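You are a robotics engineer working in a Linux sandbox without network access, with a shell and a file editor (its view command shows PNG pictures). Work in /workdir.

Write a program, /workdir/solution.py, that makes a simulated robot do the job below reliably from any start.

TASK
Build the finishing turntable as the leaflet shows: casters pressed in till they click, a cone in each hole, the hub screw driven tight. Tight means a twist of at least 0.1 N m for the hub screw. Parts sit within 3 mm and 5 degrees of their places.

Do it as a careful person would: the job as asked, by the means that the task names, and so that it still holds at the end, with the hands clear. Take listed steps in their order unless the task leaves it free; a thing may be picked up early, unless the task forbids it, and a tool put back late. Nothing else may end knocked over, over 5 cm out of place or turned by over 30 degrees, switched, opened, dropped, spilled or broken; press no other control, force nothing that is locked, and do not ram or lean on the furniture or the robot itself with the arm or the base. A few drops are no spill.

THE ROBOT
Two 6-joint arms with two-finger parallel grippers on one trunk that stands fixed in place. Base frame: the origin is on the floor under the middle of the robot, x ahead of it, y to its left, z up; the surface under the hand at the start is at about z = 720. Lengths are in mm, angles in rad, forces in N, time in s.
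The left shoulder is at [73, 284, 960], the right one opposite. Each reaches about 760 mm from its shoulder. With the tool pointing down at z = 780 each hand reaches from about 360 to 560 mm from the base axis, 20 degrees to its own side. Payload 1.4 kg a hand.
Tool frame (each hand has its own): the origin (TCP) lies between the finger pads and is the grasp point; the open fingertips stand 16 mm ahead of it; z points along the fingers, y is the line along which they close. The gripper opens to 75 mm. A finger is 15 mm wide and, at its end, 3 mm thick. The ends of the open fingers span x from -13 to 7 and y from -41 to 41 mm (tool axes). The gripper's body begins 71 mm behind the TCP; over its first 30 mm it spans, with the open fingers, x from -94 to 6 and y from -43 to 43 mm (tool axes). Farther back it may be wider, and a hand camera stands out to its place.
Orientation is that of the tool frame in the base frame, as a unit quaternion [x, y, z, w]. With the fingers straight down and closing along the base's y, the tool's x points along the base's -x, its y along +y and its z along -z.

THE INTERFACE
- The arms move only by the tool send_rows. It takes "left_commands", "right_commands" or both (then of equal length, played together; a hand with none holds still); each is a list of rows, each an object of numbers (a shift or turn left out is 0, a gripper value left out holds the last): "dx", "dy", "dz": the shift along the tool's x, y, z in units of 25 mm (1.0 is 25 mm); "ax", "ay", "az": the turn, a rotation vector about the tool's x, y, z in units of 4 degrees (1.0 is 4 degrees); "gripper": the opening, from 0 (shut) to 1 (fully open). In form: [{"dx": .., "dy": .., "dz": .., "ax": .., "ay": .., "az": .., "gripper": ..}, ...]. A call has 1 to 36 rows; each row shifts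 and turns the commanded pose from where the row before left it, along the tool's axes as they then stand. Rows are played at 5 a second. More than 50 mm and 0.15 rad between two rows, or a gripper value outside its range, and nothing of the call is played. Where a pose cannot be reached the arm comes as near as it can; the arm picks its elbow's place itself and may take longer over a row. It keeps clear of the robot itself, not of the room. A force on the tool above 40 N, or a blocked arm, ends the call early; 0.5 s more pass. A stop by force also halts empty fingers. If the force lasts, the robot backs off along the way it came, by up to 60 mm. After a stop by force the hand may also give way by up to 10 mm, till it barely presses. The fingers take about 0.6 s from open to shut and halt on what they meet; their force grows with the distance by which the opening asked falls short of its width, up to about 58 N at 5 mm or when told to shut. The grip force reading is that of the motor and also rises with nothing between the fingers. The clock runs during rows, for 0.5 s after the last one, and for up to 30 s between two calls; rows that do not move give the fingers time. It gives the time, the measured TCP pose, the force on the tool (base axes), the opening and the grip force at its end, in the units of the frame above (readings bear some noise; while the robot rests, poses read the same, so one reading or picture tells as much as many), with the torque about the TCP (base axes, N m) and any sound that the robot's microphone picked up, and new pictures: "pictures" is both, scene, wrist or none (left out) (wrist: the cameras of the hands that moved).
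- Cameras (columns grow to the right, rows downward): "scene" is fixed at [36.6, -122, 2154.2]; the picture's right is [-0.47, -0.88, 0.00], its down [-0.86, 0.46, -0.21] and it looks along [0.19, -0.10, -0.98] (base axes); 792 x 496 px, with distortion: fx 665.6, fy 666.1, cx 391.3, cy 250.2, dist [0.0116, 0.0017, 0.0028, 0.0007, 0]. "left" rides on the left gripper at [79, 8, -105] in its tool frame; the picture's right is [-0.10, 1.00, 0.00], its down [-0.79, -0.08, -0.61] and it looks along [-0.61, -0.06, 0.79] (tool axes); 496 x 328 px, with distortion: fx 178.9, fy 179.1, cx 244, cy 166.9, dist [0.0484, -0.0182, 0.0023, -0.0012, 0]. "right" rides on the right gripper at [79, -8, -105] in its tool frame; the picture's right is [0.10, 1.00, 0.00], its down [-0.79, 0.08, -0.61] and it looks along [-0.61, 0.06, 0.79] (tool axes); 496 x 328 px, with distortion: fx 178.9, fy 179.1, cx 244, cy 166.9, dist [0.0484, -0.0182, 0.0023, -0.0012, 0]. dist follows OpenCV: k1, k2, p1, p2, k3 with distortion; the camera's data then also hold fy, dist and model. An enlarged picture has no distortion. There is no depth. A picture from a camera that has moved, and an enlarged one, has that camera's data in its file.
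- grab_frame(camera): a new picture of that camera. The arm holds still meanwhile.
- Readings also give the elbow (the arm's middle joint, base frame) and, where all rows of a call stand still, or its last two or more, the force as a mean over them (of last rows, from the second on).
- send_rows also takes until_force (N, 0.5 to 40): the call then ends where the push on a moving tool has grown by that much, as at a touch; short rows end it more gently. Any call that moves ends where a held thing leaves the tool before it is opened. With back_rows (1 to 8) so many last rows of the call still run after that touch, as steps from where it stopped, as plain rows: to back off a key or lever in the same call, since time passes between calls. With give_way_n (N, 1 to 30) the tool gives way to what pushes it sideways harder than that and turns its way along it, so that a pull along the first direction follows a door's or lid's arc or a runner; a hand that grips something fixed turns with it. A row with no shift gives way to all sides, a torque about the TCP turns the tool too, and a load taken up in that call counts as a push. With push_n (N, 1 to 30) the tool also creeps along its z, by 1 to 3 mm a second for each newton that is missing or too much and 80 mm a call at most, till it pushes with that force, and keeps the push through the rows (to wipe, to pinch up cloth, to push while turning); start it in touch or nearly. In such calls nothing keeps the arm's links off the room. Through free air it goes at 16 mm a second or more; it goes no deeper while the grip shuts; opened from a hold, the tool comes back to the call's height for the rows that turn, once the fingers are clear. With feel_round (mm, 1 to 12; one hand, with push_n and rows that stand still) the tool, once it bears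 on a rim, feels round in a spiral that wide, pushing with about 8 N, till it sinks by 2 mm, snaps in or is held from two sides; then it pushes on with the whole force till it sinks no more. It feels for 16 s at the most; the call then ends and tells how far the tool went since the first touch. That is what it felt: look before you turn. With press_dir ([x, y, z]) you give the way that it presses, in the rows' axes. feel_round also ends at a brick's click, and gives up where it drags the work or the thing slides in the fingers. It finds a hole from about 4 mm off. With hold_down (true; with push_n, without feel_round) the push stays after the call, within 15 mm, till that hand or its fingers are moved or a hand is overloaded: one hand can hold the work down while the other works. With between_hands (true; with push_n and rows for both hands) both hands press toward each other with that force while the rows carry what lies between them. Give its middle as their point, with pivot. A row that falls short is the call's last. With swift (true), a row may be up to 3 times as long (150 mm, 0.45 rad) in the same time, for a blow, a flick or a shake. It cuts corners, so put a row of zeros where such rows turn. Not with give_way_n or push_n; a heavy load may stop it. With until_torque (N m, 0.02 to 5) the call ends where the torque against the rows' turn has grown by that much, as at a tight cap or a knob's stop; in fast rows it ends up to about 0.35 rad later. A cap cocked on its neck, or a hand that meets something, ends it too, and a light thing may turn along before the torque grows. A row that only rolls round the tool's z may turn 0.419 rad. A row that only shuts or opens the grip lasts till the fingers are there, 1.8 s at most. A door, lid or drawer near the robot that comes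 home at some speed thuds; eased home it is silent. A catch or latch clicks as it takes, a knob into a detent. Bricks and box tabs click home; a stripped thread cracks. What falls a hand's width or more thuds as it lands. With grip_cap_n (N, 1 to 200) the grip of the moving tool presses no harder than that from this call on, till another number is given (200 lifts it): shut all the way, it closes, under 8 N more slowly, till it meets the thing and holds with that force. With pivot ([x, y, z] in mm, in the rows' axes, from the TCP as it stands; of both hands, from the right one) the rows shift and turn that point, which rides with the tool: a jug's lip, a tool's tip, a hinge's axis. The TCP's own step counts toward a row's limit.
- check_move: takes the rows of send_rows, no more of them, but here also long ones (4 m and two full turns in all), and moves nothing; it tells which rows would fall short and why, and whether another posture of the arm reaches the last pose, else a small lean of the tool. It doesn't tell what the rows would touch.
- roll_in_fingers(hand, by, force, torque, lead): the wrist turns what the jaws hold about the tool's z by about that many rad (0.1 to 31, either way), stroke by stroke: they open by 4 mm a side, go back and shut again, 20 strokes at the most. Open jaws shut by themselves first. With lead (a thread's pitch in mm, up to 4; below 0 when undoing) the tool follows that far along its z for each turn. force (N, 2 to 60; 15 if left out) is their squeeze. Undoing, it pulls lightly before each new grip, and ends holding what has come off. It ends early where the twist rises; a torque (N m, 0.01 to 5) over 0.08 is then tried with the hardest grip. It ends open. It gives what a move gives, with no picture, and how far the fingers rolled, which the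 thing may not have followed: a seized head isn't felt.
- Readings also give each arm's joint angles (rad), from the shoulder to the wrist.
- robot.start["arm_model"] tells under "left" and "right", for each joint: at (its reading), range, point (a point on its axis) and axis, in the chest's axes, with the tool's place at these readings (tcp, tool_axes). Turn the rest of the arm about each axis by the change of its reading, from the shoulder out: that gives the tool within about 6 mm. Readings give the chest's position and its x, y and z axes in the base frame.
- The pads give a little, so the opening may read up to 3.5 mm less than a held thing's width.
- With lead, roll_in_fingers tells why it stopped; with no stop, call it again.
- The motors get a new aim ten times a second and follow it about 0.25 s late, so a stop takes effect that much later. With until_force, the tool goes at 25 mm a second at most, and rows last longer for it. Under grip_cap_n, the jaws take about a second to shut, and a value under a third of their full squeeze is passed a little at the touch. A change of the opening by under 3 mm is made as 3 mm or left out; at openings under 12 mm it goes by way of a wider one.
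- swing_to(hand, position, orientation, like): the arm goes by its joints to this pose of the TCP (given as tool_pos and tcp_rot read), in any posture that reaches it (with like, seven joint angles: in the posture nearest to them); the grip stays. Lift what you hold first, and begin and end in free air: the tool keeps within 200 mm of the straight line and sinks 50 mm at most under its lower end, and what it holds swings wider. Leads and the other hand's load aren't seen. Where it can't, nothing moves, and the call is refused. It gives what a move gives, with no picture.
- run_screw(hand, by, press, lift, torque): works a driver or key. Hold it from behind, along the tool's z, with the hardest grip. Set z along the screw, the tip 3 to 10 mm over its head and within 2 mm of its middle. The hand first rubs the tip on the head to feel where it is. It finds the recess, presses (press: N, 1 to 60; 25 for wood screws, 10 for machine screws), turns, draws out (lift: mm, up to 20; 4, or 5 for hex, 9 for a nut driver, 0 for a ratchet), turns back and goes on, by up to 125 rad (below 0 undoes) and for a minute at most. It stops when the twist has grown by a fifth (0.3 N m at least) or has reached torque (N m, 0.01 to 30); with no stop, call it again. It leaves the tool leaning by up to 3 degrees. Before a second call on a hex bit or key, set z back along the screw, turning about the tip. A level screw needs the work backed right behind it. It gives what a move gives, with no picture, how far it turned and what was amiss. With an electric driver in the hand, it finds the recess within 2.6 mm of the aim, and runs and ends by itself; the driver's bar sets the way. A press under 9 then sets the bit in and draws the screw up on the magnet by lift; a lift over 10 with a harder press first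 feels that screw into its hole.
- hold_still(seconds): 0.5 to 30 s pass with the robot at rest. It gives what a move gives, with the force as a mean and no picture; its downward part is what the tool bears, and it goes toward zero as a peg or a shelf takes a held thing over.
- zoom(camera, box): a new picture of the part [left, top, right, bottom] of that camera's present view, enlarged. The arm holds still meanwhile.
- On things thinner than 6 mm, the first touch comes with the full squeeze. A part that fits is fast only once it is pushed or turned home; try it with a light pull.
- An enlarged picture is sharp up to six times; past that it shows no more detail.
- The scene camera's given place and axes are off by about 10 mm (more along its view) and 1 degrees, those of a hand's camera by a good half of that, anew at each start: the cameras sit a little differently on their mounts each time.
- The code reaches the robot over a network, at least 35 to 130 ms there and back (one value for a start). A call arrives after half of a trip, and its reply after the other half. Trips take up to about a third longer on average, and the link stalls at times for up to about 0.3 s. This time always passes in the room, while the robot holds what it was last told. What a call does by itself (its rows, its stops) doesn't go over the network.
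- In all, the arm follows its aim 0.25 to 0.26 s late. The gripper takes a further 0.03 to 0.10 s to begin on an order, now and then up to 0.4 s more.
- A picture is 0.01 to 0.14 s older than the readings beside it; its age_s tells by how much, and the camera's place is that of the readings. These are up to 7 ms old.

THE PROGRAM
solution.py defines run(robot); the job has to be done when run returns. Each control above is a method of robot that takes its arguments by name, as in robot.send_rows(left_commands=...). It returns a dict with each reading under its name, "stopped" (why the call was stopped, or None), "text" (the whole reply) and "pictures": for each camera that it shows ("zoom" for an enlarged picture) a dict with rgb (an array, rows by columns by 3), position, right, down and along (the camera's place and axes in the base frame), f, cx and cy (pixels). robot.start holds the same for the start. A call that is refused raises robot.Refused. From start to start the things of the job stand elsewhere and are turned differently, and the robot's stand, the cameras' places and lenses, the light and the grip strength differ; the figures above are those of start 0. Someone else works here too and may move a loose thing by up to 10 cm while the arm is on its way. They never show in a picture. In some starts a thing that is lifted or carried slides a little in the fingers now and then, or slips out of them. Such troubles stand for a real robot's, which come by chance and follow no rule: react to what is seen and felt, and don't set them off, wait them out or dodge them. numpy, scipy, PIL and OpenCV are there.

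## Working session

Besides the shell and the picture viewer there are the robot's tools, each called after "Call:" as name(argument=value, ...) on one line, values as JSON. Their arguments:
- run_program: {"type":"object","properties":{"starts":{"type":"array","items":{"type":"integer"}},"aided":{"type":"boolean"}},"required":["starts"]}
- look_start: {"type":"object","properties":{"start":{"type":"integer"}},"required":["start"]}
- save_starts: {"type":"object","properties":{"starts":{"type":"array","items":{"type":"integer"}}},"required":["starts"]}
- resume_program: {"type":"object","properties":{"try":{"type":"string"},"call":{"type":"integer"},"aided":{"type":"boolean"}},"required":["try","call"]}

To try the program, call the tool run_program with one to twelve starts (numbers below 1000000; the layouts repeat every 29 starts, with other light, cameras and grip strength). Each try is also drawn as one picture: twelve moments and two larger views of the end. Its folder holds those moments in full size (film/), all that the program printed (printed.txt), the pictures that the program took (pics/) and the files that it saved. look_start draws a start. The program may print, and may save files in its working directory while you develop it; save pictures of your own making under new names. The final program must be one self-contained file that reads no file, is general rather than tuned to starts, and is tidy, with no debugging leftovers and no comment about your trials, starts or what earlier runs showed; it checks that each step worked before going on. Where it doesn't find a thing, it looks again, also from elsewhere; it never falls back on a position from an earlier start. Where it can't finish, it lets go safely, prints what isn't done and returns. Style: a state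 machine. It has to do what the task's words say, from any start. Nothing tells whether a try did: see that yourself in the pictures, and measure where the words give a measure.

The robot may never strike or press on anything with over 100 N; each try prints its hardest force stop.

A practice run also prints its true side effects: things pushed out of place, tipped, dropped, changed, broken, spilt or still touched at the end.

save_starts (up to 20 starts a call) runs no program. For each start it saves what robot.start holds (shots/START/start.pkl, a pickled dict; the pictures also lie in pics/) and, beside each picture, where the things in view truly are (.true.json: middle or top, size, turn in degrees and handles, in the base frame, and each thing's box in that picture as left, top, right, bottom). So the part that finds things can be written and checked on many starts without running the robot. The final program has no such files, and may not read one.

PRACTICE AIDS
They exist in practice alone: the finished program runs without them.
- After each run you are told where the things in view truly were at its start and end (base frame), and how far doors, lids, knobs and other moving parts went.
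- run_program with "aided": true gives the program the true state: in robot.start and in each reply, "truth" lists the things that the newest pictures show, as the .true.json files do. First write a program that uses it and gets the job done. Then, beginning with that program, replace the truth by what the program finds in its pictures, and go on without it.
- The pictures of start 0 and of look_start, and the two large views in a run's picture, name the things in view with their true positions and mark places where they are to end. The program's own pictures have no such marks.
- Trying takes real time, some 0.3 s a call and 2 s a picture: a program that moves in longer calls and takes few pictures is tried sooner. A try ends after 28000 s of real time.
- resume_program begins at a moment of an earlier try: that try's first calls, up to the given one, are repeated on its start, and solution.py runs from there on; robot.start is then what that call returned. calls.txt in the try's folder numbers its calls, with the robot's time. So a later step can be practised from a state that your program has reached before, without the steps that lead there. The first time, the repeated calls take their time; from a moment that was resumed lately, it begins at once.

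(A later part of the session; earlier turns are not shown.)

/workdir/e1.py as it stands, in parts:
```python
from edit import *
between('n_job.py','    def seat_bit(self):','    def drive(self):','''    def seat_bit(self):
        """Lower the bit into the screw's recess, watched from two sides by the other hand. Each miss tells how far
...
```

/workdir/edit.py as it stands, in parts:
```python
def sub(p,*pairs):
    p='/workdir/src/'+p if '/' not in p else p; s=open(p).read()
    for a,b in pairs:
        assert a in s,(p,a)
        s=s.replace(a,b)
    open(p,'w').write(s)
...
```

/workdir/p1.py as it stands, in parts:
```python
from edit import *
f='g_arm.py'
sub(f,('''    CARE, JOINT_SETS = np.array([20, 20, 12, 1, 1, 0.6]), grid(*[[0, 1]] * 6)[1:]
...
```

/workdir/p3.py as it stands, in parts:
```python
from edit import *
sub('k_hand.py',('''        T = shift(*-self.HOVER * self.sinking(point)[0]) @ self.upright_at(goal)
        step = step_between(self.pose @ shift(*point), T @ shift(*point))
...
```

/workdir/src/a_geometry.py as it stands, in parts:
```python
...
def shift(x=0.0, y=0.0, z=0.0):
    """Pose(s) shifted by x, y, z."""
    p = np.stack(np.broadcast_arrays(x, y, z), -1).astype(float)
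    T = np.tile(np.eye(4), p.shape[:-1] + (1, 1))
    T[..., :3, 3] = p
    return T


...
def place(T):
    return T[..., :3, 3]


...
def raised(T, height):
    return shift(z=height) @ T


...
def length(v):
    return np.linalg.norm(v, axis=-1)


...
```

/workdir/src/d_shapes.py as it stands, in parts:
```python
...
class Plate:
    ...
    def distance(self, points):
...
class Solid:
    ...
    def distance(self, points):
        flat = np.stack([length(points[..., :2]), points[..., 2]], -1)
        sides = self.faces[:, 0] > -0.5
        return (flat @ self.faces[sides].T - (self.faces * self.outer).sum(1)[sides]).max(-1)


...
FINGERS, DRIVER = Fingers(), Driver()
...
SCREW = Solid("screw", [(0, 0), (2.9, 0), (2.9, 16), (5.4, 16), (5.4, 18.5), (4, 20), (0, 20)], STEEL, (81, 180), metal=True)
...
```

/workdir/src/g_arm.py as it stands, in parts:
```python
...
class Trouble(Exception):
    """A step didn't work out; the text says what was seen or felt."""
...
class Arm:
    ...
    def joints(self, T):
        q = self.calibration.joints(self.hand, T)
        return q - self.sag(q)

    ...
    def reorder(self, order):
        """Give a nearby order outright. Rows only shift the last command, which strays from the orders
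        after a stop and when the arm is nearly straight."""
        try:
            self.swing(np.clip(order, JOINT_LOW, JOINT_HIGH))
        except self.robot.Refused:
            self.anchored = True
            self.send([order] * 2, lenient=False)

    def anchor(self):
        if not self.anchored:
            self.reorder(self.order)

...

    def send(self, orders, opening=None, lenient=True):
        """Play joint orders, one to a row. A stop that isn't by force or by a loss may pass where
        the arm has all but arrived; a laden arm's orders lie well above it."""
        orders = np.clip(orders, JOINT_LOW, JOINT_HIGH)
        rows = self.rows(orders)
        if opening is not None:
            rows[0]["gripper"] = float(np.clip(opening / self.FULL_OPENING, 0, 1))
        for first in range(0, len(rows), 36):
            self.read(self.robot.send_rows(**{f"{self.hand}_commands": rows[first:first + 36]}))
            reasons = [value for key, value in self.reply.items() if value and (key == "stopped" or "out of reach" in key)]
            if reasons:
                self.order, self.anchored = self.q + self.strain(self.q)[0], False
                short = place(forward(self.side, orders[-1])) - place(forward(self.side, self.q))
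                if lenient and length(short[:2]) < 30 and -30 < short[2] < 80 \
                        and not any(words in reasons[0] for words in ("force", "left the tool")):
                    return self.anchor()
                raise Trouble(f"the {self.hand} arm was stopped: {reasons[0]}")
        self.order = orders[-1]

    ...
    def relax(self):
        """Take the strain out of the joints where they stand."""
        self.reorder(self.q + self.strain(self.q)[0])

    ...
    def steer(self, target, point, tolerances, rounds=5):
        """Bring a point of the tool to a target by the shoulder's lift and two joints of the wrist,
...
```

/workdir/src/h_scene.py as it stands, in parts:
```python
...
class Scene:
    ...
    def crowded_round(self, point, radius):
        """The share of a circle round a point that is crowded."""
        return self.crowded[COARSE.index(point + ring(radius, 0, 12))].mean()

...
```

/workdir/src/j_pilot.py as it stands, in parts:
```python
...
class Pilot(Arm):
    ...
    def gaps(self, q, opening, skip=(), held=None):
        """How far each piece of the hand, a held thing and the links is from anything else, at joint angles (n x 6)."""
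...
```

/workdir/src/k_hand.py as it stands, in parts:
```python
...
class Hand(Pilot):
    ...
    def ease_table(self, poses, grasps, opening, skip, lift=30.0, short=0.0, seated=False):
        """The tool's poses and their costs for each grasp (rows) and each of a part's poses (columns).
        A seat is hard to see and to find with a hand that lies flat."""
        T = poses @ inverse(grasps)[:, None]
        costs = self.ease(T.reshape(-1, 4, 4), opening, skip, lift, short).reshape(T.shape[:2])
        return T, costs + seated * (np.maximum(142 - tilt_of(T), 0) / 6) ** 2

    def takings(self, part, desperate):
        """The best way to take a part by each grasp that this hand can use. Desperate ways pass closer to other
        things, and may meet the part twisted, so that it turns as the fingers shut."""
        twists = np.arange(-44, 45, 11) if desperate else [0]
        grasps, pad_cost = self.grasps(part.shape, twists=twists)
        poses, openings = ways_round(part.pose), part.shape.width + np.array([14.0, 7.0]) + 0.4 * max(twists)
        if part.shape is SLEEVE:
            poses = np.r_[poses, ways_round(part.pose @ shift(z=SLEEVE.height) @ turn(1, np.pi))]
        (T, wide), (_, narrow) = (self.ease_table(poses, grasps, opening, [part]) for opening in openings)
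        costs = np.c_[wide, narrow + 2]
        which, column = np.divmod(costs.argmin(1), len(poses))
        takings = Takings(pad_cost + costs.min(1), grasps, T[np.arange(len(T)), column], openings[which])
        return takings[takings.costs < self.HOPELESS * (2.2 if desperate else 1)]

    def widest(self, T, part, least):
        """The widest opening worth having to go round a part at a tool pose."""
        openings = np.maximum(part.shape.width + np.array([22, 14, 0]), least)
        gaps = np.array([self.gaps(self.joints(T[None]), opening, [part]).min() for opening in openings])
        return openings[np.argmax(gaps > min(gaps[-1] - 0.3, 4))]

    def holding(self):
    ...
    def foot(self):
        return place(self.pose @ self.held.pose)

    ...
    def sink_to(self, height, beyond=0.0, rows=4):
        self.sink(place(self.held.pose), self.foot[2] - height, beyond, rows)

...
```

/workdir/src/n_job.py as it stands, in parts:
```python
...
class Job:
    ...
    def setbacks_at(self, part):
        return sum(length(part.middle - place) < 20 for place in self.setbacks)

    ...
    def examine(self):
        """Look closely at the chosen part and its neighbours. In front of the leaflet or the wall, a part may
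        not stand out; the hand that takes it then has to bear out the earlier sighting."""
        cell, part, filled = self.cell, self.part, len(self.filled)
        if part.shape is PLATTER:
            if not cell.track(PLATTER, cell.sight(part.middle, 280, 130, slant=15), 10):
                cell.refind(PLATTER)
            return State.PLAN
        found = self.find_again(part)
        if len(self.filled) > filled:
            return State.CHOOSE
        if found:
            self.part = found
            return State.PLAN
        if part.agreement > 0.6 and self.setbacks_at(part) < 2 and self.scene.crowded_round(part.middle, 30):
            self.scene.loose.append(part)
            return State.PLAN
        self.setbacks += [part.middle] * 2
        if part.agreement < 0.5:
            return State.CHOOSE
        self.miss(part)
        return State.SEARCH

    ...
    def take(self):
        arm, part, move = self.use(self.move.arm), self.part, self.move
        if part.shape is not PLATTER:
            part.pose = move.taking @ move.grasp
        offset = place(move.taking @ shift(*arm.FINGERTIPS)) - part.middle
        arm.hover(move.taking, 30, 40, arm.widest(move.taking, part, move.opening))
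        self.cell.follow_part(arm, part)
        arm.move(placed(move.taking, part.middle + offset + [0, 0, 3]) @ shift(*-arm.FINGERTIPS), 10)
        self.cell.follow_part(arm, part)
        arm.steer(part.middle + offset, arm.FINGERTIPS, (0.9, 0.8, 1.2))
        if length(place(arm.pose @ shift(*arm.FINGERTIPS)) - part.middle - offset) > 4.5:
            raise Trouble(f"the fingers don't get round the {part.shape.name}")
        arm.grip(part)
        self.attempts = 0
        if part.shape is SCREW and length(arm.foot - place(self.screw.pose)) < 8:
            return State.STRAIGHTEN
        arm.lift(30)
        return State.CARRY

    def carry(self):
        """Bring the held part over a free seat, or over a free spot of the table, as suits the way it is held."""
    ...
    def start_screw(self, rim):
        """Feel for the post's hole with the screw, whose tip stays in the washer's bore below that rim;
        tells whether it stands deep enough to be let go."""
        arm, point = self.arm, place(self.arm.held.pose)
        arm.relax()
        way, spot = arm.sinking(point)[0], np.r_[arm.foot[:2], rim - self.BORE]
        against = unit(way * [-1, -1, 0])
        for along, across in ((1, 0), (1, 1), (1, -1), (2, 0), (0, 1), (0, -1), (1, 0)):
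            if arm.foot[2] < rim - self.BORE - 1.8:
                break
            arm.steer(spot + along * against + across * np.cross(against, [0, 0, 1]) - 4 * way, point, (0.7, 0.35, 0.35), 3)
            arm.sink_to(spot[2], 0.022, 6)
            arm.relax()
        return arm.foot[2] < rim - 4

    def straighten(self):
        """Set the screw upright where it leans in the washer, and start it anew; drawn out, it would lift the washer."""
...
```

```bash
cd /workdir && grep -n -E "screw foot|started|peck depth" runs/036_start65/out.txt | tail -40 | cut -c1-90; cat edit.py; sed -n 1,230p src/h_scene.py
```

```text
679:    screw foot (469.6 -136.7 785.7) #1274
680:    peck depth 5.7 #1276
682:    screw foot (472.5 -136.5 785.6) #1281
684:    screw foot (472.5 -136.0 785.9) #1286
686:    screw foot (472.7 -136.9 785.7) #1291
688:    screw foot (472.3 -136.3 785.7) #1296
690:    screw foot (469.8 -136.3 786.0) #1301
692:    screw foot (470.5 -135.1 785.1) #1306
694:    screw foot (471.1 -135.4 785.6) #1311
695:    started False 3.9 #1312
698:    screw foot (470.1 -138.7 785.6) #1322
699:    peck depth 5.0 #1322
701:    screw foot (471.7 -137.6 785.8) #1327
703:    screw foot (470.8 -138.1 785.1) #1332
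705:    screw foot (471.7 -136.6 785.8) #1337
707:    screw foot (471.6 -137.6 785.4) #1342
709:    screw foot (470.9 -138.5 785.1) #1347
711:    screw foot (471.6 -136.6 785.3) #1352
713:    screw foot (471.5 -138.2 785.5) #1357
714:    started False 3.6 #1358
717:    screw foot (470.2 -137.0 786.2) #1368
718:    peck depth 5.7 #1370
720:    screw foot (470.3 -135.4 785.6) #1375
722:    screw foot (470.7 -136.4 785.9) #1380
724:    screw foot (471.7 -135.8 785.0) #1385
726:    screw foot (472.7 -137.1 785.6) #1390
728:    screw foot (470.2 -136.3 785.7) #1395
730:    screw foot (472.0 -136.0 785.7) #1400
732:    screw foot (472.6 -137.1 786.2) #1405
733:    started False 3.6 #1406
736:    screw foot (471.4 -137.9 786.3) #1412
737:    peck depth 6.0 #1414
739:    screw foot (472.5 -136.4 785.7) #1419
741:    screw foot (471.3 -137.4 785.6) #1424
743:    screw foot (472.4 -135.7 785.7) #1429
745:    screw foot (472.8 -137.0 785.7) #1434
747:    screw foot (471.5 -138.6 785.8) #1439
749:    screw foot (471.5 -136.6 785.4) #1444
751:    screw foot (472.1 -137.7 785.3) #1449
752:    started True 4.2 #1450
def sub(p,*pairs):
    p='/workdir/src/'+p if '/' not in p else p; s=open(p).read()
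    for a,b in pairs:
        assert a in s,(p,a)
        s=s.replace(a,b)
    open(p,'w').write(s)
def between(p,a,b,new):
    p='/workdir/src/'+p if '/' not in p else p; s=open(p).read(); i=s.index(a); j=s.index(b,i+1) if b else len(s)
    open(p,'w').write(s[:i]+new+s[j:])
# ---------------------------------------------------------------- what lies where

class Thing:
    """A shape at a pose; the agreement tells how well the pictures bore it out."""

    def __init__(self, shape, pose, agreement=1.0):
        self.shape, self.pose, self.agreement = shape, pose, agreement

    @property
    def middle(self):
        return carry(self.pose, self.shape.middle)[0]

    def hulls(self):
        return self.shape.hulls(self.pose)

    def distance(self, points):
        return self.shape.distance(carry(inverse(self.pose), points))


class Seat(Thing):
    """A part's place on a plate. Its foot lies at a point of the plate's axes, and meets the rim of its
    hole that much higher (entry); so much of the seated part is out of sight (buried)."""

    def __init__(self, scene, shape, plate, foot, entry, buried=0.0):
        self.scene, self.shape, self.plate, self.foot, self.entry, self.buried = scene, shape, plate, foot, entry, buried

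    @property
    def pose(self):
        return self.scene.fixtures[self.plate].pose @ shift(*self.foot)

    @property
    def mouth(self):
        """The part's pose as it meets the rim."""
        return self.pose @ shift(z=self.entry)

    def edges(self, view, T):
        edges = self.shape.edges(view, T)
        return edges[edges.points[:, 2] > self.buried - 0.1]

    def find(self, views):
        """The pose of the part at this seat, if views show one; both are in the seat's axes."""
        prior, reaches = spread_matrix(4, 3), (4.0, 2.5, 1.5, 1.0, 0.6)
        fit = fit_pose(self, np.eye(4), views, prior, reaches)
        if fit.support < 0.55:
            x, y, lift, heading, tilt = grid([-1.5, 0, 1.5], [-1.5, 0, 1.5], np.arange(0, 6.1, 1.5), range(0, 360, 30), range(5, 26, 5)).T
            starts = leaning(np.c_[x, y, lift + self.buried], heading, tilt) @ shift(z=-self.buried)
            scores = sum(edge_score(self.edges(view, np.eye(4)), starts, view, 0.7) for view in views)
            askew = max((fit_pose(self, start, views, prior, reaches[2:]) for start in starts[np.argsort(-scores)[:6]]),
                        key=lambda fit: fit.support)
            fit = askew if askew.support > fit.support + 0.05 else fit
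        coloured = self.shape is not CONE or max(cone_votes(view, fit.pose) for view in views) > 0.3
        return fit.pose if coloured and fit.support > 0.35 else None

    def holds(self, pose):
        """Whether a part at a pose (in this seat's axes) sits in its place."""
        if pose is None:
            return False
        return length(carry(pose, self.shape.middle) - self.shape.middle)[0] < (2.2 if self.shape is SCREW else 2.8) and tilt_of(pose) < 6


class Laden:
    """A plate with parts in its seats. All of them hide edges, and cones add their outlines."""

    def __init__(self, plate, seats):
        self.plate, self.seats = plate, seats

    def edges(self, view, T):
        hidden, parts = view.blank(), []

        def shown(edges, outside=0.0):
            _, uv, normal = edges.seen(view, T)
            return edges[hidden[view.index(uv + outside * normal)] == 0]

        standing = [(seat.shape.hulls(T @ shift(*seat.foot))[0], seat) for seat in self.seats]
        standing += [(hull, None) for hull in self.plate.hulls(T)[1:]]
        for hull, seat in sorted(standing, key=lambda pair: length(pair[0].mean(0) - view.eye)):
            if view.scale(hull).max() < 50:
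                view.paint(hidden, [hull])
                if seat and seat.shape is CONE:
                    parts.append(shown(seat.edges(view, T @ shift(*seat.foot)).shifted(seat.foot), 2.0))
        return Edges.join(parts + [shown(self.plate.all_edges)])


class Raster:
    """A square grid over the table; rows run along x and columns along y."""

    LOW, HIGH = np.array([100.0, -880.0]), np.array([900.0, 720.0])

    def __init__(self, cell):
        self.cell = cell
        self.shape = tuple(((self.HIGH - self.LOW) / cell).astype(int))

    def points(self, z):
        return grid(*[low + self.cell * np.arange(n) for low, n in zip(self.LOW, self.shape)], [z]).reshape(self.shape + (3,))

    def index(self, points):
        cells = np.clip(np.rint((points[..., :2] - self.LOW) / self.cell), 0, np.array(self.shape) - 1).astype(int)
        return cells[..., 0], cells[..., 1]

    def fill(self, image, points, value):
        corners = np.rint((points[:, 1::-1] - self.LOW[::-1]) / self.cell * 8).astype(np.int32)
        return cv2.fillConvexPoly(image, cv2.convexHull(corners), float(value), shift=3)

    def seen_from(self, view, image, z):
        """The image, laid out level at height z, as the view's camera would see it."""
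        axes = np.array([[0, self.cell, self.LOW[0]], [self.cell, 0, self.LOW[1]], [0, 0, z]]) - np.outer(view.eye, [0, 0, 1])
        lens = np.array([[view.focal, 0, view.centre[0]], [0, view.focal, view.centre[1]], [0, 0, 1]])
        return cv2.warpPerspective(image, lens @ view.pose[:3, :3].T @ axes, view.rgb.shape[1::-1], flags=cv2.INTER_NEAREST)


FINE, COARSE = Raster(1.0), Raster(4.0)


def disc(radius):
    return cv2.getStructuringElement(cv2.MORPH_ELLIPSE, (2 * int(round(radius)) + 1,) * 2)


def from_above(views, z, colour):
    """For each cell of the coarse raster at height z: how well it is seen, and the vote for a colour."""
    points = COARSE.points(z)
    seen, votes = np.zeros(COARSE.shape), np.zeros(COARSE.shape)
    for view in views:
        uv, scale = view.project(points), view.scale(points)
        weight = view.open_at(uv) * (scale < 50) * np.minimum(scale, 1.5) * unit(view.eye - points)[..., 2] ** 4
        seen += weight
        votes += weight * sample(view.colours()[..., colour].copy(), uv)
    return seen, votes / np.maximum(seen, 1e-9)


class Scene:
    """The wooden things and the driver (fixtures), the loose parts, and the parts already fitted."""

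    SHELF, SHOULDER = ((-200, -600, 826), (184, 600, 915)), (60, 300, 60, 826, 1010)

    def __init__(self):
        self.fixtures, self.loose, self.fitted, self.arms = {}, [], [], {}
        self.ground = np.full(FINE.shape, TABLE, np.float32)
        self.crowded, self.clutter = np.zeros(COARSE.shape, bool), np.full(COARSE.shape, TABLE)
        self.littered, self.wall = self.crowded, Raster.LOW[1]

    @property
    def crowding(self):
        """How deep (mm) each cell of the coarse raster lies in a crowded patch."""
        return COARSE.cell * cv2.distanceTransform(np.uint8(self.crowded), cv2.DIST_L2, 5)

    def distance(self, points, skip=()):
        """How far points are from everything but the things to skip; exact only up to 50 mm."""
        nearest = np.minimum.reduce([points[..., 2] - self.clutter[COARSE.index(points)], points[..., 1] - self.wall,
                                     box_distance(points, *self.SHELF), pillar_distance(abs(points), *self.SHOULDER)])
        low, high = points.reshape(-1, 3).min(0), points.reshape(-1, 3).max(0)
        for thing in [*self.fixtures.values(), *self.loose, *self.fitted, *self.arms.values()]:
            middle, reach = thing.middle, thing.shape.extent + 50
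            if thing not in skip and box_distance(middle, low, high) < reach:
                close = ((points - middle) ** 2).sum(-1) < reach ** 2
                nearest[close] = np.minimum(nearest[close], thing.distance(points[close]))
        return nearest

    def set_fixture(self, shape, pose):
        self.fixtures.setdefault(shape, Thing(shape, pose)).pose = pose
        self.lay_ground()

    def remove(self, thing):
        self.loose = [part for part in self.loose if part is not thing]
        self.fixtures.pop(thing.shape, None)
        self.lay_ground()

    def lay_ground(self):
        """Lay out the heights at which parts can rest."""
        self.ground[:] = TABLE
        for thing in sorted(self.fixtures.values(), key=lambda thing: thing.middle[2]):
            thing.shape.emboss(self.ground, thing.pose)

    def covered(self, things, margin):
        """The cells of the coarse raster that lie under these things or within a margin of them."""
        mask = np.zeros(COARSE.shape, np.uint8)
        for hull in (hull for thing in things for hull in thing.hulls()):
            COARSE.fill(mask, hull, 1)
        return cv2.dilate(mask, disc(margin / COARSE.cell)) > 0

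    def map_clutter(self, views):
        """Mark as crowded all that is neither table nor kit: the floor, the wall, the leaflet and other kits.
        The deeper in such a patch, the taller it may be. Mark as littered all that isn't bare table."""
        littered = (from_above(views, TABLE + 8, BARE)[1] < 0.6) & ~self.covered(self.fixtures.values(), 16)
        self.littered = cv2.morphologyEx(littered.astype(np.uint8), cv2.MORPH_OPEN, np.ones((2, 2))) > 0
        seen, brown = from_above(views, TABLE + 5, BROWN)
        foreign = (((brown < 0.35) | (seen < 0.01)) & ~self.covered(self.fixtures.values(), 12)).astype(np.uint8)
        broad = cv2.morphologyEx(foreign, cv2.MORPH_OPEN, disc(6))
        self.crowded = cv2.morphologyEx(broad, cv2.MORPH_CLOSE, disc(10)) > 0
        self.crowded &= ~self.covered(self.fixtures.values(), 12)
        near, far = COARSE.index(np.array([[290, 0], [560, 0]]))[0]
        standing = self.crowded.astype(np.uint8)
        standing[:near] = standing[near]
        depth = COARSE.cell * cv2.distanceTransform(standing, cv2.DIST_L2, 5)
        self.clutter = TABLE + np.minimum(45 * cv2.dilate(standing, disc(1)) + 2 * depth, 300)
        self.wall = COARSE.LOW[1] + COARSE.cell * np.median(standing[near:far].argmin(1)) - 20

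    def crowded_round(self, point, radius):
        """The share of a circle round a point that is crowded."""
        return self.crowded[COARSE.index(point + ring(radius, 0, 12))].mean()

    def free_spots(self, part, near, count):
        """Roomy spots on the table for a part, well spread, and the nearer to a point the better."""
        others = [thing for thing in [*self.fixtures.values(), *self.loose] if thing is not part]
        taken = self.crowded | self.covered(others, 0) | self.littered & ~self.covered([part], 12)
        room, apart = (COARSE.cell * cv2.distanceTransform((~mask).astype(np.uint8), cv2.DIST_L2, 5) for mask in (taken, self.crowded))
        points = COARSE.points(TABLE)
        spare = np.minimum(room - part.shape.extent, apart - 120)
        fit = (spare > 0) & (points[..., 0] > 270) & (points[..., 0] < 600) & (abs(points[..., 1]) < 560)
        points, merit = points[fit], (np.minimum(spare, 60) - 0.08 * length(points - near))[fit]
        spots = []
        while len(points) and len(spots) < count:
            spots.append(points[merit.argmax(), :2])
            elsewhere = length(points[:, :2] - spots[-1]) > 90
            points, merit = points[elsewhere], merit[elsewhere]
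        return np.array(spots).reshape(-1, 2)

    def ground_at(self, points):
        return self.ground[FINE.index(points)]

    def dropped(self, solid, spots):
        """Poses of a part let down onto the ground; a spot is its middle's x and y, its heading and its tilt."""
        poses = leaning(np.c_[spots[:, :2], np.zeros(len(spots))], spots[:, 2], spots[:, 3]) @ shift(z=-solid.height / 2)
        skin = carry(poses, solid.skin)
        poses[:, 2, 3] += (self.ground_at(skin) - skin[..., 2]).max(1)
        return poses

    def holes(self):
        plates = [thing for thing in self.fixtures.values() if isinstance(thing.shape, Plate)]
        spots = [carry(t.pose, np.array([(x, y, 0) for x, y, *_ in [*t.shape.holes, *t.shape.pillars]])) for t in plates]
        return np.concatenate(spots + [np.zeros((0, 3))])[:, :2]
```

```bash
cd /workdir && for s in 66 67 70 71 73 78 79; do echo "== $s"; grep -B7 -E "^TAKE: " runs/036_start$s/out.txt | grep -E "plan|steer|^TAKE|reloc" | cut -c1-130; done | head -120
```

```text
== 66
    plan 0s right cost 7.1 seat(440 171 760) t0 slant 35/35 open 42.0
    reloc (-0.9 0.2 0.4)
    reloc (1.1 1.0 -2.0)
    steer 5 (-0.3 -0.5 -9.8) -> (-2.7 -0.9 -6.8)  J3 0.91
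TAKE: the fingers don't get round the cone
    plan 0s None
    plan 0s right cost 61.8 seat(499 134 783) t0 slant 31/51 open 35.400000000000006
    reloc (-1.9 5.2 0.3)
    reloc (-0.4 -0.0 -0.2)
    steer 5 (1.4 -0.7 -2.5) -> (0.7 -0.6 -1.9)  J3 2.39
TAKE: the fingers shut to 0.0 mm on the screw
== 67
    plan 0s right cost 10.6 seat(487 -47 759) t0 slant 30/30 open 35.0
    reloc (-0.9 1.3 0.6)
    reloc (0.4 -0.4 0.0)
    steer 5 (0.5 -0.1 -6.4) -> (-2.0 -0.8 -6.3)  J3 0.81
TAKE: the fingers don't get round the cone
== 70
    plan 0s left cost 3.8 seat(442 -125 755) t0 slant 30/30 open 58.0
    steer 5 (-0.0 0.1 -6.0) -> (-3.9 1.4 -2.9)  J3 1.75
TAKE: the fingers don't get round the platter
    plan 2s right cost 16.5 TABLE(397 -472 723) t41 slant 45/29 open 42.0
    reloc (-0.6 0.0 1.1)
    reloc None
TAKE: the cone isn't under the hand
    plan 1s right cost 26.2 TABLE(397 -472 723) t41 slant 46/29 open 42.0
    reloc (-0.3 -0.1 1.7)
    reloc None
TAKE: the cone isn't under the hand
    plan 2s right cost 29.3 TABLE(397 -472 723) t41 slant 51/29 open 42.0
    reloc (-1.5 0.3 1.7)
    reloc None
TAKE: the cone isn't under the hand
== 71
    plan 0s right cost 7.0 seat(503 150 759) t0 slant 40/40 open 42.0
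    reloc (0.3 -2.2 -0.1)
    reloc (-1.3 1.6 -1.1)
    steer 5 (-10.9 8.2 -5.5) -> (-3.4 4.6 -2.0)  J3 2.34
TAKE: the fingers don't get round the cone
    plan 0s left cost 0.4 seat(440 26 759) t0 slant 5/5 open 42.0
    reloc None
TAKE: the cone isn't under the hand
    plan 0s left cost 16.1 seat(469 88 783) t0 slant 31/50 open 24.8
    reloc (0.2 0.3 -0.0)
    reloc (0.0 0.8 -0.4)
    steer 5 (1.9 0.7 -11.0) -> (2.2 0.6 -11.0)  J3 1.36
TAKE: the fingers don't get round the screw
    plan 1s left cost 25.4 seat(469 88 783) t0 slant 36/45 open 24.8
    reloc (-1.0 -0.3 -0.3)
    reloc (0.2 -0.2 -0.6)
    steer 5 (3.4 1.0 -10.7) -> (2.9 1.0 -11.5)  J3 1.21
TAKE: the fingers don't get round the screw
    plan 1s left cost 61.2 TABLE(480 358 723) t81 slant 1/1 open 24.8
    reloc (2.5 -0.3 0.4)
    reloc (0.7 0.5 0.4)
    steer 5 (4.5 0.0 -17.3) -> (5.2 0.7 -16.6)  J3 1.96
TAKE: the fingers don't get round the screw
    plan 1s left cost 43.0 seat(469 88 783) t0 slant 26/55 open 24.8
    reloc (-1.5 -0.5 0.0)
    reloc (0.6 0.5 -0.4)
    steer 5 (2.0 0.6 -11.4) -> (1.8 1.2 -11.2)  J3 1.46
TAKE: the fingers don't get round the screw
    plan 1s left cost 56.5 seat(469 88 783) t0 slant 21/60 open 24.8
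    reloc (-1.1 0.7 -0.2)
    reloc (0.6 -0.2 -0.4)
    steer 5 (1.9 0.4 -12.9) -> (1.6 0.2 -12.2)  J3 1.57
TAKE: the fingers don't get round the screw
== 73
    plan 0s left cost 19.2 seat(499 51 731) t0 slant 45/45 open 36.0
    reloc (3.2 -0.7 -2.7)
    reloc (0.6 0.7 -0.7)
    steer 5 (0.4 0.7 -5.6) -> (-1.9 2.9 -5.6)  J3 0.76
TAKE: the fingers don't get round the caster
== 78
    plan 0s left cost 10.7 seat(535 25 783) t0 slant 36/45 open 24.8
    reloc (-1.4 0.6 0.1)
    reloc (-0.0 0.8 0.3)
    steer 5 (-1.3 0.5 -11.9) -> (-1.7 0.2 -11.0)  J3 1.16
TAKE: the fingers don't get round the screw
== 79
    plan 0s right cost 10.7 seat(478 -75 741) t0 slant 50/40 open 34.0
    reloc (1.1 1.2 -1.3)
    reloc (5.8 3.4 -1.1)
TAKE: the right arm was stopped: stopped in row 3 (right hand): the force on the tool passed its limit at 40 N (the readings are f
```

```bash
cd /workdir && grep -n -B14 -A3 -E "^CLICK: " runs/036_start71/out.txt | cut -c1-170; grep -n "class Fingers" -A42 src/d_shapes.py
```

```text
15-#74 148s cpu77 CARRY caster 16
16-    held 0.73 (-1.7 0.1 12.2) lean -34.3 -0.2 h 15.1 w 20.4
17-    plan 0s right cost 9.6 seat(481 153 731) t0 slant 35/34 open 20.4
18-    plate base 0.97 sight 0.55 (-0.0 -0.3 -1.4 -1.5) #78
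19-#78 156s cpu77 INSERT caster 16
20-    held 0.75 (-1.8 0.1 12.2) lean -34.5 -0.4 h 15.2 w 20.4
21-    plate base 0.95 sight 0.60 (0.1 -0.5 1.2 0.6) #81
22-    steer 7 (-0.7 3.0 -3.2) -> (0.3 0.2 3.8) tilt 1.0 J3 0.94
23-    peck depth 3.9 #91
24-    lowered 3.9 #92
25-#95 178s cpu78 CLICK caster 16
26-    plate base 0.92 sight 0.73 (0.5 1.3 -3.0 1.3) #100
27-    steer 1 (1.5 0.0 -1.0) -> (0.5 0.2 -1.3)  J3 1.02
28-    HEARD snap #105
29:CLICK: the left arm was stopped: stopped in row 4 (left hand): the force on the tool passed its limit at 40 N (the readings are from after the stop); the commanded pos
30-#105 200s cpu78 RECOVER caster 16
31-#112 208s cpu78 CLICK caster 16
32-#112 208s cpu78 CHOOSE caster 15
--
42-#128 237s cpu81 CARRY caster 15
43-    held 0.65 (0.7 0.2 10.6) lean -31.3 -0.4 h 15.9 w 20.4
44-    plan 0s right cost 2.8 seat(526 48 731) t0 slant 32/31 open 20.4
45-    plate base 0.95 sight 0.85 (0.6 -2.8 2.5 -0.5) #132
46-#132 244s cpu81 INSERT caster 15
47-    held 0.76 (0.8 0.2 10.5) lean -31.3 -0.6 h 15.9 w 20.4
48-    plate base 0.91 sight 0.85 (-0.1 -0.4 0.4 -0.1) #135
49-    steer 1 (1.2 0.9 -4.7) -> (-0.2 -0.1 3.4) tilt 0.4 J3 1.14
50-    peck depth 2.1 #139
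51-    lowered 3.4 #140
52-#143 259s cpu81 CLICK caster 15
53-    plate base 0.95 sight 0.74 (0.1 2.5 -2.5 -0.1) #148
54-    steer 2 (4.0 -1.0 -0.4) -> (0.5 -0.2 -0.9)  J3 0.87
55-    HEARD snap #154
56:CLICK: the left arm was stopped: stopped in row 4 (left hand): the force on the tool passed its limit at 40 N (the readings are from after the stop); the commanded pos
57-#154 283s cpu82 RECOVER caster 15
58-#161 292s cpu82 CLICK caster 15
59-#161 292s cpu82 CHOOSE caster 14
214:class Fingers:
215-    """The gripper in its tool frame. Each section of a finger is z, least x, greatest x, thickness."""
216-
217-    TIP = 16.0
218-    SECTIONS = np.array([[16, -7.5, 5.5, 3], [-11, -26, 6.5, 7], [-35, -47, 7.5, 17], [-52, -94, 8, 23], [-71, -94, 9, 27]])
219-    BODY = np.array([[x, y, z] for x in (-97, 8) for y in (-66, 66) for z in (-71, -100)], float)
220-    INNER_EDGE = ((3.5, 16.0), (-5.8, 16.0), (-19.0, -1.5), (-29.0, -13.0))
221-    OUTER_EDGE = ((2.3, 14.0), (6.3, -10.0), (13.4, -28.0))
222-
223-    def edges(self, view, T):
224-        parts = []
225-        for side in (-1, 1):
226-            face = side * view.opening / 2
227-            ridge = [(6.5, face + side * thickness, z) for thickness, z in self.OUTER_EDGE]
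228-            parts += [Edges.line(a, b, (0, side, 0), 10) for a, b in zip(ridge, ridge[1:])]
229-            parts.append(Edges.line((5, face + 0.4 * side, self.TIP), (5, face + 1.8 * side, self.TIP), (1, 0, 1), 4))
230-            if view.opening / 2 > side * carry(inverse(T), view.eye[None])[0, 1] + 6:
231-                inner = [(x, face, z) for x, z in self.INNER_EDGE]
232-                parts += [Edges.line(a, b, (0, -side, 0), 7) for a, b in zip(inner, inner[1:])]
233-        return Edges.join(parts)
234-
235-    def spheres(self, opening):
236-        """The whole hand as rows of x, y, z and radius."""
237-        balls = []
238-        for z in (14.5, 10.5, 6.5, 2, -3, -8, -14, -21, -30, -42, -58):
239-            low, high, thickness = (np.interp(-z, -self.SECTIONS[:, 0], self.SECTIONS[:, k]) for k in (1, 2, 3))
240-            across = np.linspace(low + thickness / 2, high - thickness / 2, 4)
241-            balls.append(grid(across, np.array([-0.5, 0.5]) * (opening + thickness), [z], [thickness / 2]))
242-        heels = grid([-92], np.outer([-1, 1], opening / 2 + np.array([2, 21])).ravel(), [-54], [2])
243-        return np.concatenate(balls + [heels, grid([-82, -57, -32, -7], [-50, -25, 0, 25, 50], [-86], [16]),
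244-                                       grid([-44], [0], [-120, -155, -190], [40]),
245-                                       grid([10, 35, 60], [0], [-125], [15]), [[86, 0, -114, 18]]])
246-
247-    def hulls(self, T, opening, margin=1.0):
248-        pieces = [self.BODY]
249-        for side in (-1, 1):
250-            corners = [[[x, side * (opening / 2 + y), z + margin] for x in (low - margin, high + margin)
251-                        for y in (-margin, thickness + margin)] for z, low, high, thickness in self.SECTIONS]
252-            pieces += [np.array(a + b) for a, b in zip(corners, corners[1:])]
253-        return [carry(T, piece) for piece in pieces]
254-
255-
256-class Balls:
```

```bash
cd /workdir && cat t48.py; for s in 66 67 73 78; do grep -B8 -A1 -E "^TAKE: the fingers don't" runs/036_start$s/out.txt | grep -E "^#" | cut -c1-60; done
```

```text
from t35 import *
run,a,b,h=sys.argv[1],int(sys.argv[2]),int(sys.argv[3]),sys.argv[4]
for n,c in calls(run):
    if a<=n<=b and c[0]!='zoom':
        r=c[2]; print(n,c[0][:4],len(c[1].get(h+'_commands',[])),np.array(r[h+'_tool_pos']),'F',np.array(r[h+'_contact_force']),'tq',r[h+'_ft_torque'],np.round(np.delete(r[h+'_joint angles'],2),3).tolist())
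#570 883s cpu144 EXAMINE cone 8
#574 894s cpu144 PLAN cone 8
#574 894s cpu145 TAKE cone 8
#584 908s cpu146 RECOVER cone 8
#762 1245s cpu175 EXAMINE cone 5
#768 1258s cpu176 PLAN cone 5
#768 1258s cpu176 TAKE cone 5
#779 1278s cpu177 RECOVER cone 5
#62 99s cpu73 EXAMINE caster 16
#64 134s cpu74 PLAN caster 16
#64 134s cpu76 TAKE caster 16
#76 160s cpu76 RECOVER caster 16
#846 1350s cpu148 EXAMINE screw 1
#850 1357s cpu149 PLAN screw 1
#850 1357s cpu149 TAKE screw 1
#859 1371s cpu149 RECOVER screw 1
```

```bash
cd /workdir && python t48.py 036_start66 575 584 right; echo; python t48.py 036_start67 769 779 right; echo; python t48.py 036_start73 66 76 left; echo; python t48.py 036_start78 851 859 left; echo; python t48.py 036_start71 98 106 left
```

```text
575 send 15 [ 659. -258.  778.] F [ 0.3 -0.3  0.8] tq [0.04, 0.08, 0.04] [0.072, 1.166, 0.885, 0.522, 1.588, 0.038]
576 swin 0 [ 659.1 -257.9  777.9] F [ 0.8 -0.2  0.7] tq [-0.03, 0.05, 0.08] [0.072, 1.166, 0.885, 0.52, 1.588, 0.038]
578 send 9 [ 659.2 -257.7  746.9] F [ 0.4 -0.3  1.6] tq [0.03, 0.07, 0.06] [0.073, 1.216, 0.916, 0.435, 1.588, 0.04]
580 send 3 [ 656.1 -258.   732.3] F [-3.1 -0.4  1.7] tq [-0.01, 0.06, 0.04] [0.072, 1.244, 0.909, 0.428, 1.588, 0.04]
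581 send 3 [ 657.6 -257.9  733.6] F [-1.9 -0.2 -0.9] tq [-0.03, -0.02, 0.05] [0.072, 1.244, 0.906, 0.428, 1.588, 0.04]
582 send 3 [ 658.6 -258.7  735.5] F [ 0.8  0.3 -1.7] tq [-0.01, -0.01, 0.01] [0.07, 1.244, 0.902, 0.429, 1.587, 0.04]
583 send 3 [ 658.9 -258.   736.3] F [ 1.2  0.8 -1.8] tq [0.04, -0.04, -0.02] [0.072, 1.243, 0.904, 0.428, 1.588, 0.04]
584 send 3 [ 662.3 -257.9  745.2] F [ 2.4  0.  -1.1] tq [0.0, 0.03, 0.04] [0.072, 1.225, 0.906, 0.426, 1.588, 0.04]

769 send 36 [ 589.8 -245.   834.5] F [-5.2 -0.4  0.1] tq [0.01, 0.05, 0.05] [0.182, 1.171, 0.593, 1.232, 2.054, 1.127]
770 send 9 [ 592.4 -247.4  782.8] F [-0.3  0.8  1.1] tq [0.01, 0.06, -0.01] [0.18, 1.194, 0.756, 1.049, 2.065, 1.185]
771 swin 0 [ 592.9 -247.4  782.8] F [2.  1.  0.6] tq [0.02, 0.08, 0.04] [0.18, 1.194, 0.757, 1.045, 2.065, 1.185]
773 send 9 [ 592.2 -241.3  749.5] F [ 1.1 -0.6  0.9] tq [0.01, 0.09, 0.02] [0.19, 1.237, 0.803, 0.956, 2.065, 1.192]
775 send 3 [ 592.8 -241.2  741.1] F [-1.9 -1.4  1. ] tq [0.0, 0.04, -0.01] [0.19, 1.251, 0.808, 0.934, 2.065, 1.192]
776 send 3 [ 591.8 -241.4  742. ] F [ 1.1 -0.7 -0.8] tq [0.01, -0.03, 0.01] [0.19, 1.251, 0.806, 0.942, 2.065, 1.192]
777 send 3 [ 591.8 -241.3  742.4] F [ 3.9  1.1 -1.5] tq [0.01, 0.0, 0.01] [0.19, 1.248, 0.808, 0.941, 2.065, 1.192]
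778 send 3 [ 592.1 -241.2  742.6] F [ 1.5  0.5 -2. ] tq [0.05, -0.07, 0.0] [0.19, 1.25, 0.806, 0.942, 2.065, 1.192]
779 send 3 [ 595.3 -240.7  750.7] F [ 5.7  1.1 -1.7] tq [0.0, 0.02, -0.03] [0.19, 1.23, 0.812, 0.939, 2.065, 1.192]

66 send 36 [ 228.5 -179.8  863.1] F [-2.2  2.7  0.2] tq [-0.11, -0.12, 0.02] [1.052, 1.108, 0.684, 1.464, 0.77, -1.977]
67 send 10 [ 213.8 -161.7  798.1] F [ 0.3 -0.1  0.9] tq [0.04, 0.01, -0.04] [1.058, 1.208, 0.763, 1.426, 0.763, -1.983]
68 swin 0 [ 213.7 -161.5  797.9] F [-0.4  1.5  0.8] tq [0.04, -0.04, -0.05] [1.058, 1.208, 0.764, 1.426, 0.763, -1.983]
70 send 10 [ 220.8 -161.5  758.7] F [-3.6  4.9  1.5] tq [0.08, -0.04, -0.02] [1.045, 1.285, 0.77, 1.346, 0.763, -1.984]
72 send 3 [ 219.7 -160.2  749.4] F [-1.   1.2  0.8] tq [0.06, 0.0, 0.03] [1.045, 1.306, 0.764, 1.337, 0.763, -1.986]
73 send 3 [ 219.4 -158.8  751.7] F [-0.5 -0.1 -1. ] tq [-0.02, -0.02, 0.0] [1.045, 1.302, 0.763, 1.351, 0.763, -1.986]
74 send 3 [ 219.8 -159.   752.1] F [ 0.5 -0.7 -0.7] tq [0.01, 0.0, -0.01] [1.044, 1.302, 0.763, 1.349, 0.763, -1.986]
75 send 3 [ 220.4 -160.1  752.7] F [ 0.9 -1.5 -1.3] tq [0.04, 0.02, -0.03] [1.045, 1.302, 0.761, 1.346, 0.763, -1.986]
76 send 3 [ 222.5 -163.5  759.9] F [ 0.8 -1.2 -1.5] tq [0.02, 0.01, -0.01] [1.044, 1.283, 0.764, 1.34, 0.763, -1.986]

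851 send 17 [386.3 380.  772. ] F [-0.9  0.2  1.1] tq [-0.07, 0.04, 0.07] [-0.449, 1.14, 1.189, 1.36, 1.274, 0.515]
853 send 9 [386.3 382.4 745.2] F [-2.9 -2.4  4.4] tq [0.33, -0.08, -0.08] [-0.461, 1.206, 1.176, 1.307, 1.264, 0.524]
855 send 3 [387.5 382.1 744.3] F [-3.3 -2.5  8.8] tq [0.8, -0.25, -0.06] [-0.461, 1.21, 1.171, 1.307, 1.26, 0.529]
856 send 3 [387.2 382.7 743.7] F [-1.6 -2.6 11. ] tq [1.04, -0.37, -0.1] [-0.461, 1.211, 1.169, 1.307, 1.262, 0.529]
857 send 3 [386.1 383.3 743.8] F [-1.  -1.3 11.5] tq [1.04, -0.38, -0.11] [-0.461, 1.216, 1.162, 1.316, 1.269, 0.529]
858 send 3 [386.2 383.1 743.9] F [-2.6 -1.9 13.9] tq [1.12, -0.44, -0.1] [-0.461, 1.216, 1.161, 1.319, 1.267, 0.529]
859 send 3 [386.1 383.1 743.9] F [-1.8 -1.9 11.5] tq [1.1, -0.39, -0.11] [-0.461, 1.218, 1.161, 1.319, 1.267, 0.529]

98 send 21 [466.1 155.7 791.5] F [-1.   0.5  0.3] tq [-0.04, 0.05, -0.04] [0.251, 1.04, 1.049, 1.166, 1.506, 0.695]
99 swin 0 [466.1 155.7 791.4] F [-0.8  1.1  0.7] tq [-0.03, 0.03, -0.01] [0.251, 1.04, 1.049, 1.168, 1.506, 0.695]
101 send 6 [469.6 152.1 783.4] F [-4.6  1.3  0.2] tq [0.02, 0.04, -0.06] [0.253, 1.072, 1.023, 1.161, 1.497, 0.7]
102 send 3 [470.6 151.9 783.5] F [-1.8  0.8 -0.2] tq [0.05, -0.01, -0.02] [0.253, 1.072, 1.021, 1.159, 1.499, 0.7]
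103 send 7 [466.9 152.8 776.5] F [-2.6  0.1  2.1] tq [0.05, -0.02, 0.0] [0.253, 1.089, 1.023, 1.161, 1.499, 0.7]
104 send 6 [466.9 153.6 775.7] F [-3.1  2.5 12.7] tq [0.03, -0.05, -0.03] [0.255, 1.089, 1.025, 1.157, 1.504, 0.702]
105 send 4 [477.3 147.9 769.9] F [ 0.3 -1.   0.8] tq [0.01, 0.0, 0.0] [0.255, 1.107, 1.007, 1.119, 1.489, 0.707]
106 swin 0 [477.4 147.1 770.2] F [ 0.3 -0.4 -0.8] tq [0.0, 0.04, 0.02] [0.255, 1.105, 1.007, 1.119, 1.487, 0.707]
```

```bash
cd /workdir && cp -r src bak/src_036b && cat > e.py <<'EOF'
from edit import *
sub('g_arm.py',
("self.send([order] * 2, lenient=False)","self.send([order] * 2, anchoring=False)"),
("def send(self, orders, opening=None, lenient=True):","def send(self, orders, opening=None, anchoring=True):"),
("""                if lenient and length(short[:2]) < 30 and -30 < short[2] < 80 \\
                        and not any(words in reasons[0] for words in ("force", "left the tool")):
                    return self.anchor()
                raise Trouble(f"the {self.hand} arm was stopped: {reasons[0]}")
""","""                if length(short[:2]) > 30 or not -30 < short[2] < 80 or any(words in reasons[0] for words in ("force", "left the tool")):
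                    raise Trouble(f"the {self.hand} arm was stopped: {reasons[0]}")
                return self.anchor() if anchoring else None
"""))
sub('n_job.py',
("""        arm, point = self.arm, place(self.arm.held.pose)
        arm.relax()
        way, spot =""","""        arm, point, sunk = self.arm, place(self.arm.held.pose), self.arm.foot[2]
        arm.relax()
        way, spot ="""),
("""            arm.sink_to(spot[2], 0.022, 6)
            arm.relax()
        return arm.foot[2] < rim - 4
""","""            arm.sink_to(spot[2], 0.022, 6)
            sunk = arm.foot[2]
            arm.relax()
        return min(sunk + 0.5, arm.foot[2]) < rim - 4
"""),
("""        arm.steer(part.middle + offset, arm.FINGERTIPS, (0.9, 0.8, 1.2))
        if length(place(arm.pose @ shift(*arm.FINGERTIPS)) - part.middle - offset) > 4.5:
            raise""","""        for rounds in (5, 2, 2):
            arm.steer(part.middle + offset, arm.FINGERTIPS, (0.9, 0.8, 1.2), rounds)
            miss = length(place(arm.pose @ shift(*arm.FINGERTIPS)) - part.middle - offset)
            if miss < 3.5 or miss > 9:
                break
        if miss > 4.5:
            raise"""),
("if part.agreement > 0.6 and self.setbacks_at(part) < 2 and self.scene.crowded_round(part.middle, 30):",
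 "if part.shape is not SCREW and part.agreement > 0.6 and self.setbacks_at(part) < 2 and self.scene.crowded_round(part.middle, 30):"),
)
sub('k_hand.py',
("""        (T, wide), (_, narrow) = (self.ease_table(poses, grasps, opening, [part]) for opening in openings)
        costs = np.c_[wide, narrow + 2]
""","""        (T, wide), (_, narrow) = (self.ease_table(poses, grasps, opening, [part]) for opening in openings)
        for costs, opening in zip((wide, narrow), openings):
            costs[costs < 99] += 0.2 * np.maximum(5 - self.side_gaps(T[costs < 99], opening, part), 0) ** 2
        costs = np.c_[wide, narrow + 2]
"""),
("""    def widest(self, T, part, least):""","""    def side_gaps(self, T, opening, part):
        \"\"\"How far the fingers' ends pass beside things, at tool poses round a part; raised a little, they are clear of what lies below.\"\"\"
        spheres = FINGERS.spheres(opening)
        spheres = spheres[spheres[:, 2] > -10]
        points = carry(raised(T, 6), spheres[:, :3])
        return (self.scene.distance(points, [part, *self.scene.arms.values()]) - spheres[:, 3]).min(1) if len(T) else np.zeros(0)

    def widest(self, T, part, least):"""),
("""        gaps = np.array([self.gaps(self.joints(T[None]), opening, [part]).min() for opening in openings])
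        return openings[np.argmax(gaps > min(gaps[-1] - 0.3, 4))]
""","""        gaps = np.array([[self.gaps(self.joints(T[None]), opening, [part]).min(), *self.side_gaps(T[None], opening, part)]
                         for opening in openings])
        return openings[np.argmax((gaps > np.minimum(gaps[-1] - 0.3, [4, 5.5])).all(1))]
"""))
EOF
python e.py && python build.py dev/job.py && python lint.py; cat t74.py t55.py snap.py; grep -E "^#.*PLAN screw" runs/036_start71/out.txt
```

```text
3318 lines
unused local name genexpr
unused param view edges
unused param T edges
unused param T hulls
unused param view edges
unused param T edges
unused param T hulls
unused param T hulls
unused param opening hulls
unused param margin hulls
unused local side hulls
unused local z hulls
unused local thickness hulls
unused param points distance
unused local spot split_moved
unused local spots darkest
unused local edges likely_poses
unused local sight find_bit
unused param least find_parts
unused param T widest
unused local start __init__
unused local arms sight
unused local view look_into
unused param impatience detours
unused local desperate plan
unknown attrs ['Refused', 'send_rows', 'start', 'swing_to', 'zoom']
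never used ['KIT', '__getitem__', 'check', 'choose', 'click', 'drive', 'examine', 'fetch_driver', 'finish', 'give_up', 'plan', 'recover', 'return_driver', 'search', 'seat_bit', 'set_down', 'straighten', 'take']
long lines 22 total 3150
exec(open('snap.py').read())
job=job_at(sys.argv[1],int(sys.argv[2]),'PLAN'); sc=job.scene; part=job.part
print(f0(part.middle),tilt_of(part.pose))
for s,t in sc.fixtures.items(): print(s.name,f0(place(t.pose)),'%.0f'%np.degrees(np.arctan2(t.pose[1,0],t.pose[0,0])),'%.0f'%t.distance(part.middle[None])[0])
for arm in job.cell.arms.values():
    arm.HOPELESS=1e4
    tk=arm.takings(part,True)
    for k in np.argsort(tk.costs)[:3]:
        T=tk.poses[k]; q=arm.joints(T[None]); g=arm.gaps(q,tk.openings[k],[part])[0]; S=np.r_[carry(T,FINGERS.spheres(tk.openings[k])[:,:3]),arm.links(q)[0]]
        print(arm.hand,'%.0f'%tk.costs[k],'slant %.0f'%(180-tilt_of(T)),'yaw %.0f'%np.degrees(np.arctan2(T[1,2],T[0,2])),'gap %.1f #%d'%(g.min(),g.argmin()),f0(S[g.argmin()]),f1(q*10),tk.openings[k])
im=np.clip((sc.clutter-720)*2,0,255).astype(np.uint8); im=cv2.cvtColor(im,cv2.COLOR_GRAY2BGR); im[sc.covered(sc.fixtures.values(),0)]=(0,160,255); im[sc.covered([part],0)]=(0,0,255)
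cv2.imwrite('view/a.png',cv2.resize(im[::-1,::-1],None,fx=3,fy=3,interpolation=0))
exec(open('snap.py').read())
job=job_at(sys.argv[1],int(sys.argv[2]),'PLAN'); t0=time.time(); print(job.plan(),'%.1fs'%(time.time()-t0)); m=job.move; T=m.taking; arm=m.arm; q=arm.joints(T[None]); g=arm.gaps(q,m.opening,[job.part])[0]
print(f0(job.part.middle),'t%.0f'%tilt_of(job.part.pose),arm.hand,'cost %.0f slant %.0f y %.2f gap %.1f #%d'%(m.cost,180-tilt_of(T),T[2,1],g.min(),g.argmin()),f1(q*10),m.opening,f1(arm.pinched(m.grasp)),'tw %.0f'%np.degrees(np.arcsin(m.grasp[1,2])),m.seat,f0(place(m.setting)))
import sys,time,os
from devtools import *
exec(source()); exec(open('dev/rec.py').read()); exec(open('dev/job.py').read())
class FakeRobot:
    Refused=KeyError; n=t=0; truth=None
def job_at(run,n,name=None):
    s=[s for s in snapshots(run) if s[0]>=n and name in (None,s[2])][0]; print('snapshot',s[:3]); return restore(s[3],FakeRobot())
def views(run,a,b=None):
    out=[]
    with open(f'/workdir/runs/{run}/views.pkl','rb') as f:
        while True:
            try: t=pickle.load(f)
            except Exception: break
            n=t[8].get('n',0)
            if n>(b or a): break
            if n>=a:
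                p=dict(t[1],rgb=cv2.imdecode(t[1]['rgb'],1)); v=View(p,*t[2:6]); v.pose,v.tool=t[6:8]; v.tag=t[0]; v.more=t[8]; v.n=n; out.append(v)
    return out
def draw(v,things,k=1,col=(255,255,0)):
    im=cv2.resize(np.ascontiguousarray(v.rgb[...,::-1]),None,fx=k,fy=k)
    for t in things:
        if v.scale(t.middle)<50:
            for u in t.shape.edges(v,t.pose).seen(v,t.pose)[1]:
                if abs(u).max()<3000: cv2.circle(im,tuple(np.rint((u+.5)*k-.5).astype(int)),1,col,-1)
    cv2.putText(im,f'{v.n} {v.tag}',(4,22),0,.7,(0,255,255),2)
    return im
#877 1436s cpu190 PLAN screw 1
#903 1479s cpu193 PLAN screw 1
#922 1512s cpu196 PLAN screw 1
#941 1544s cpu199 PLAN screw 1
#960 1576s cpu202 PLAN screw 1
#979 1605s cpu204 PLAN screw 1
#998 1641s cpu208 PLAN screw 1
```

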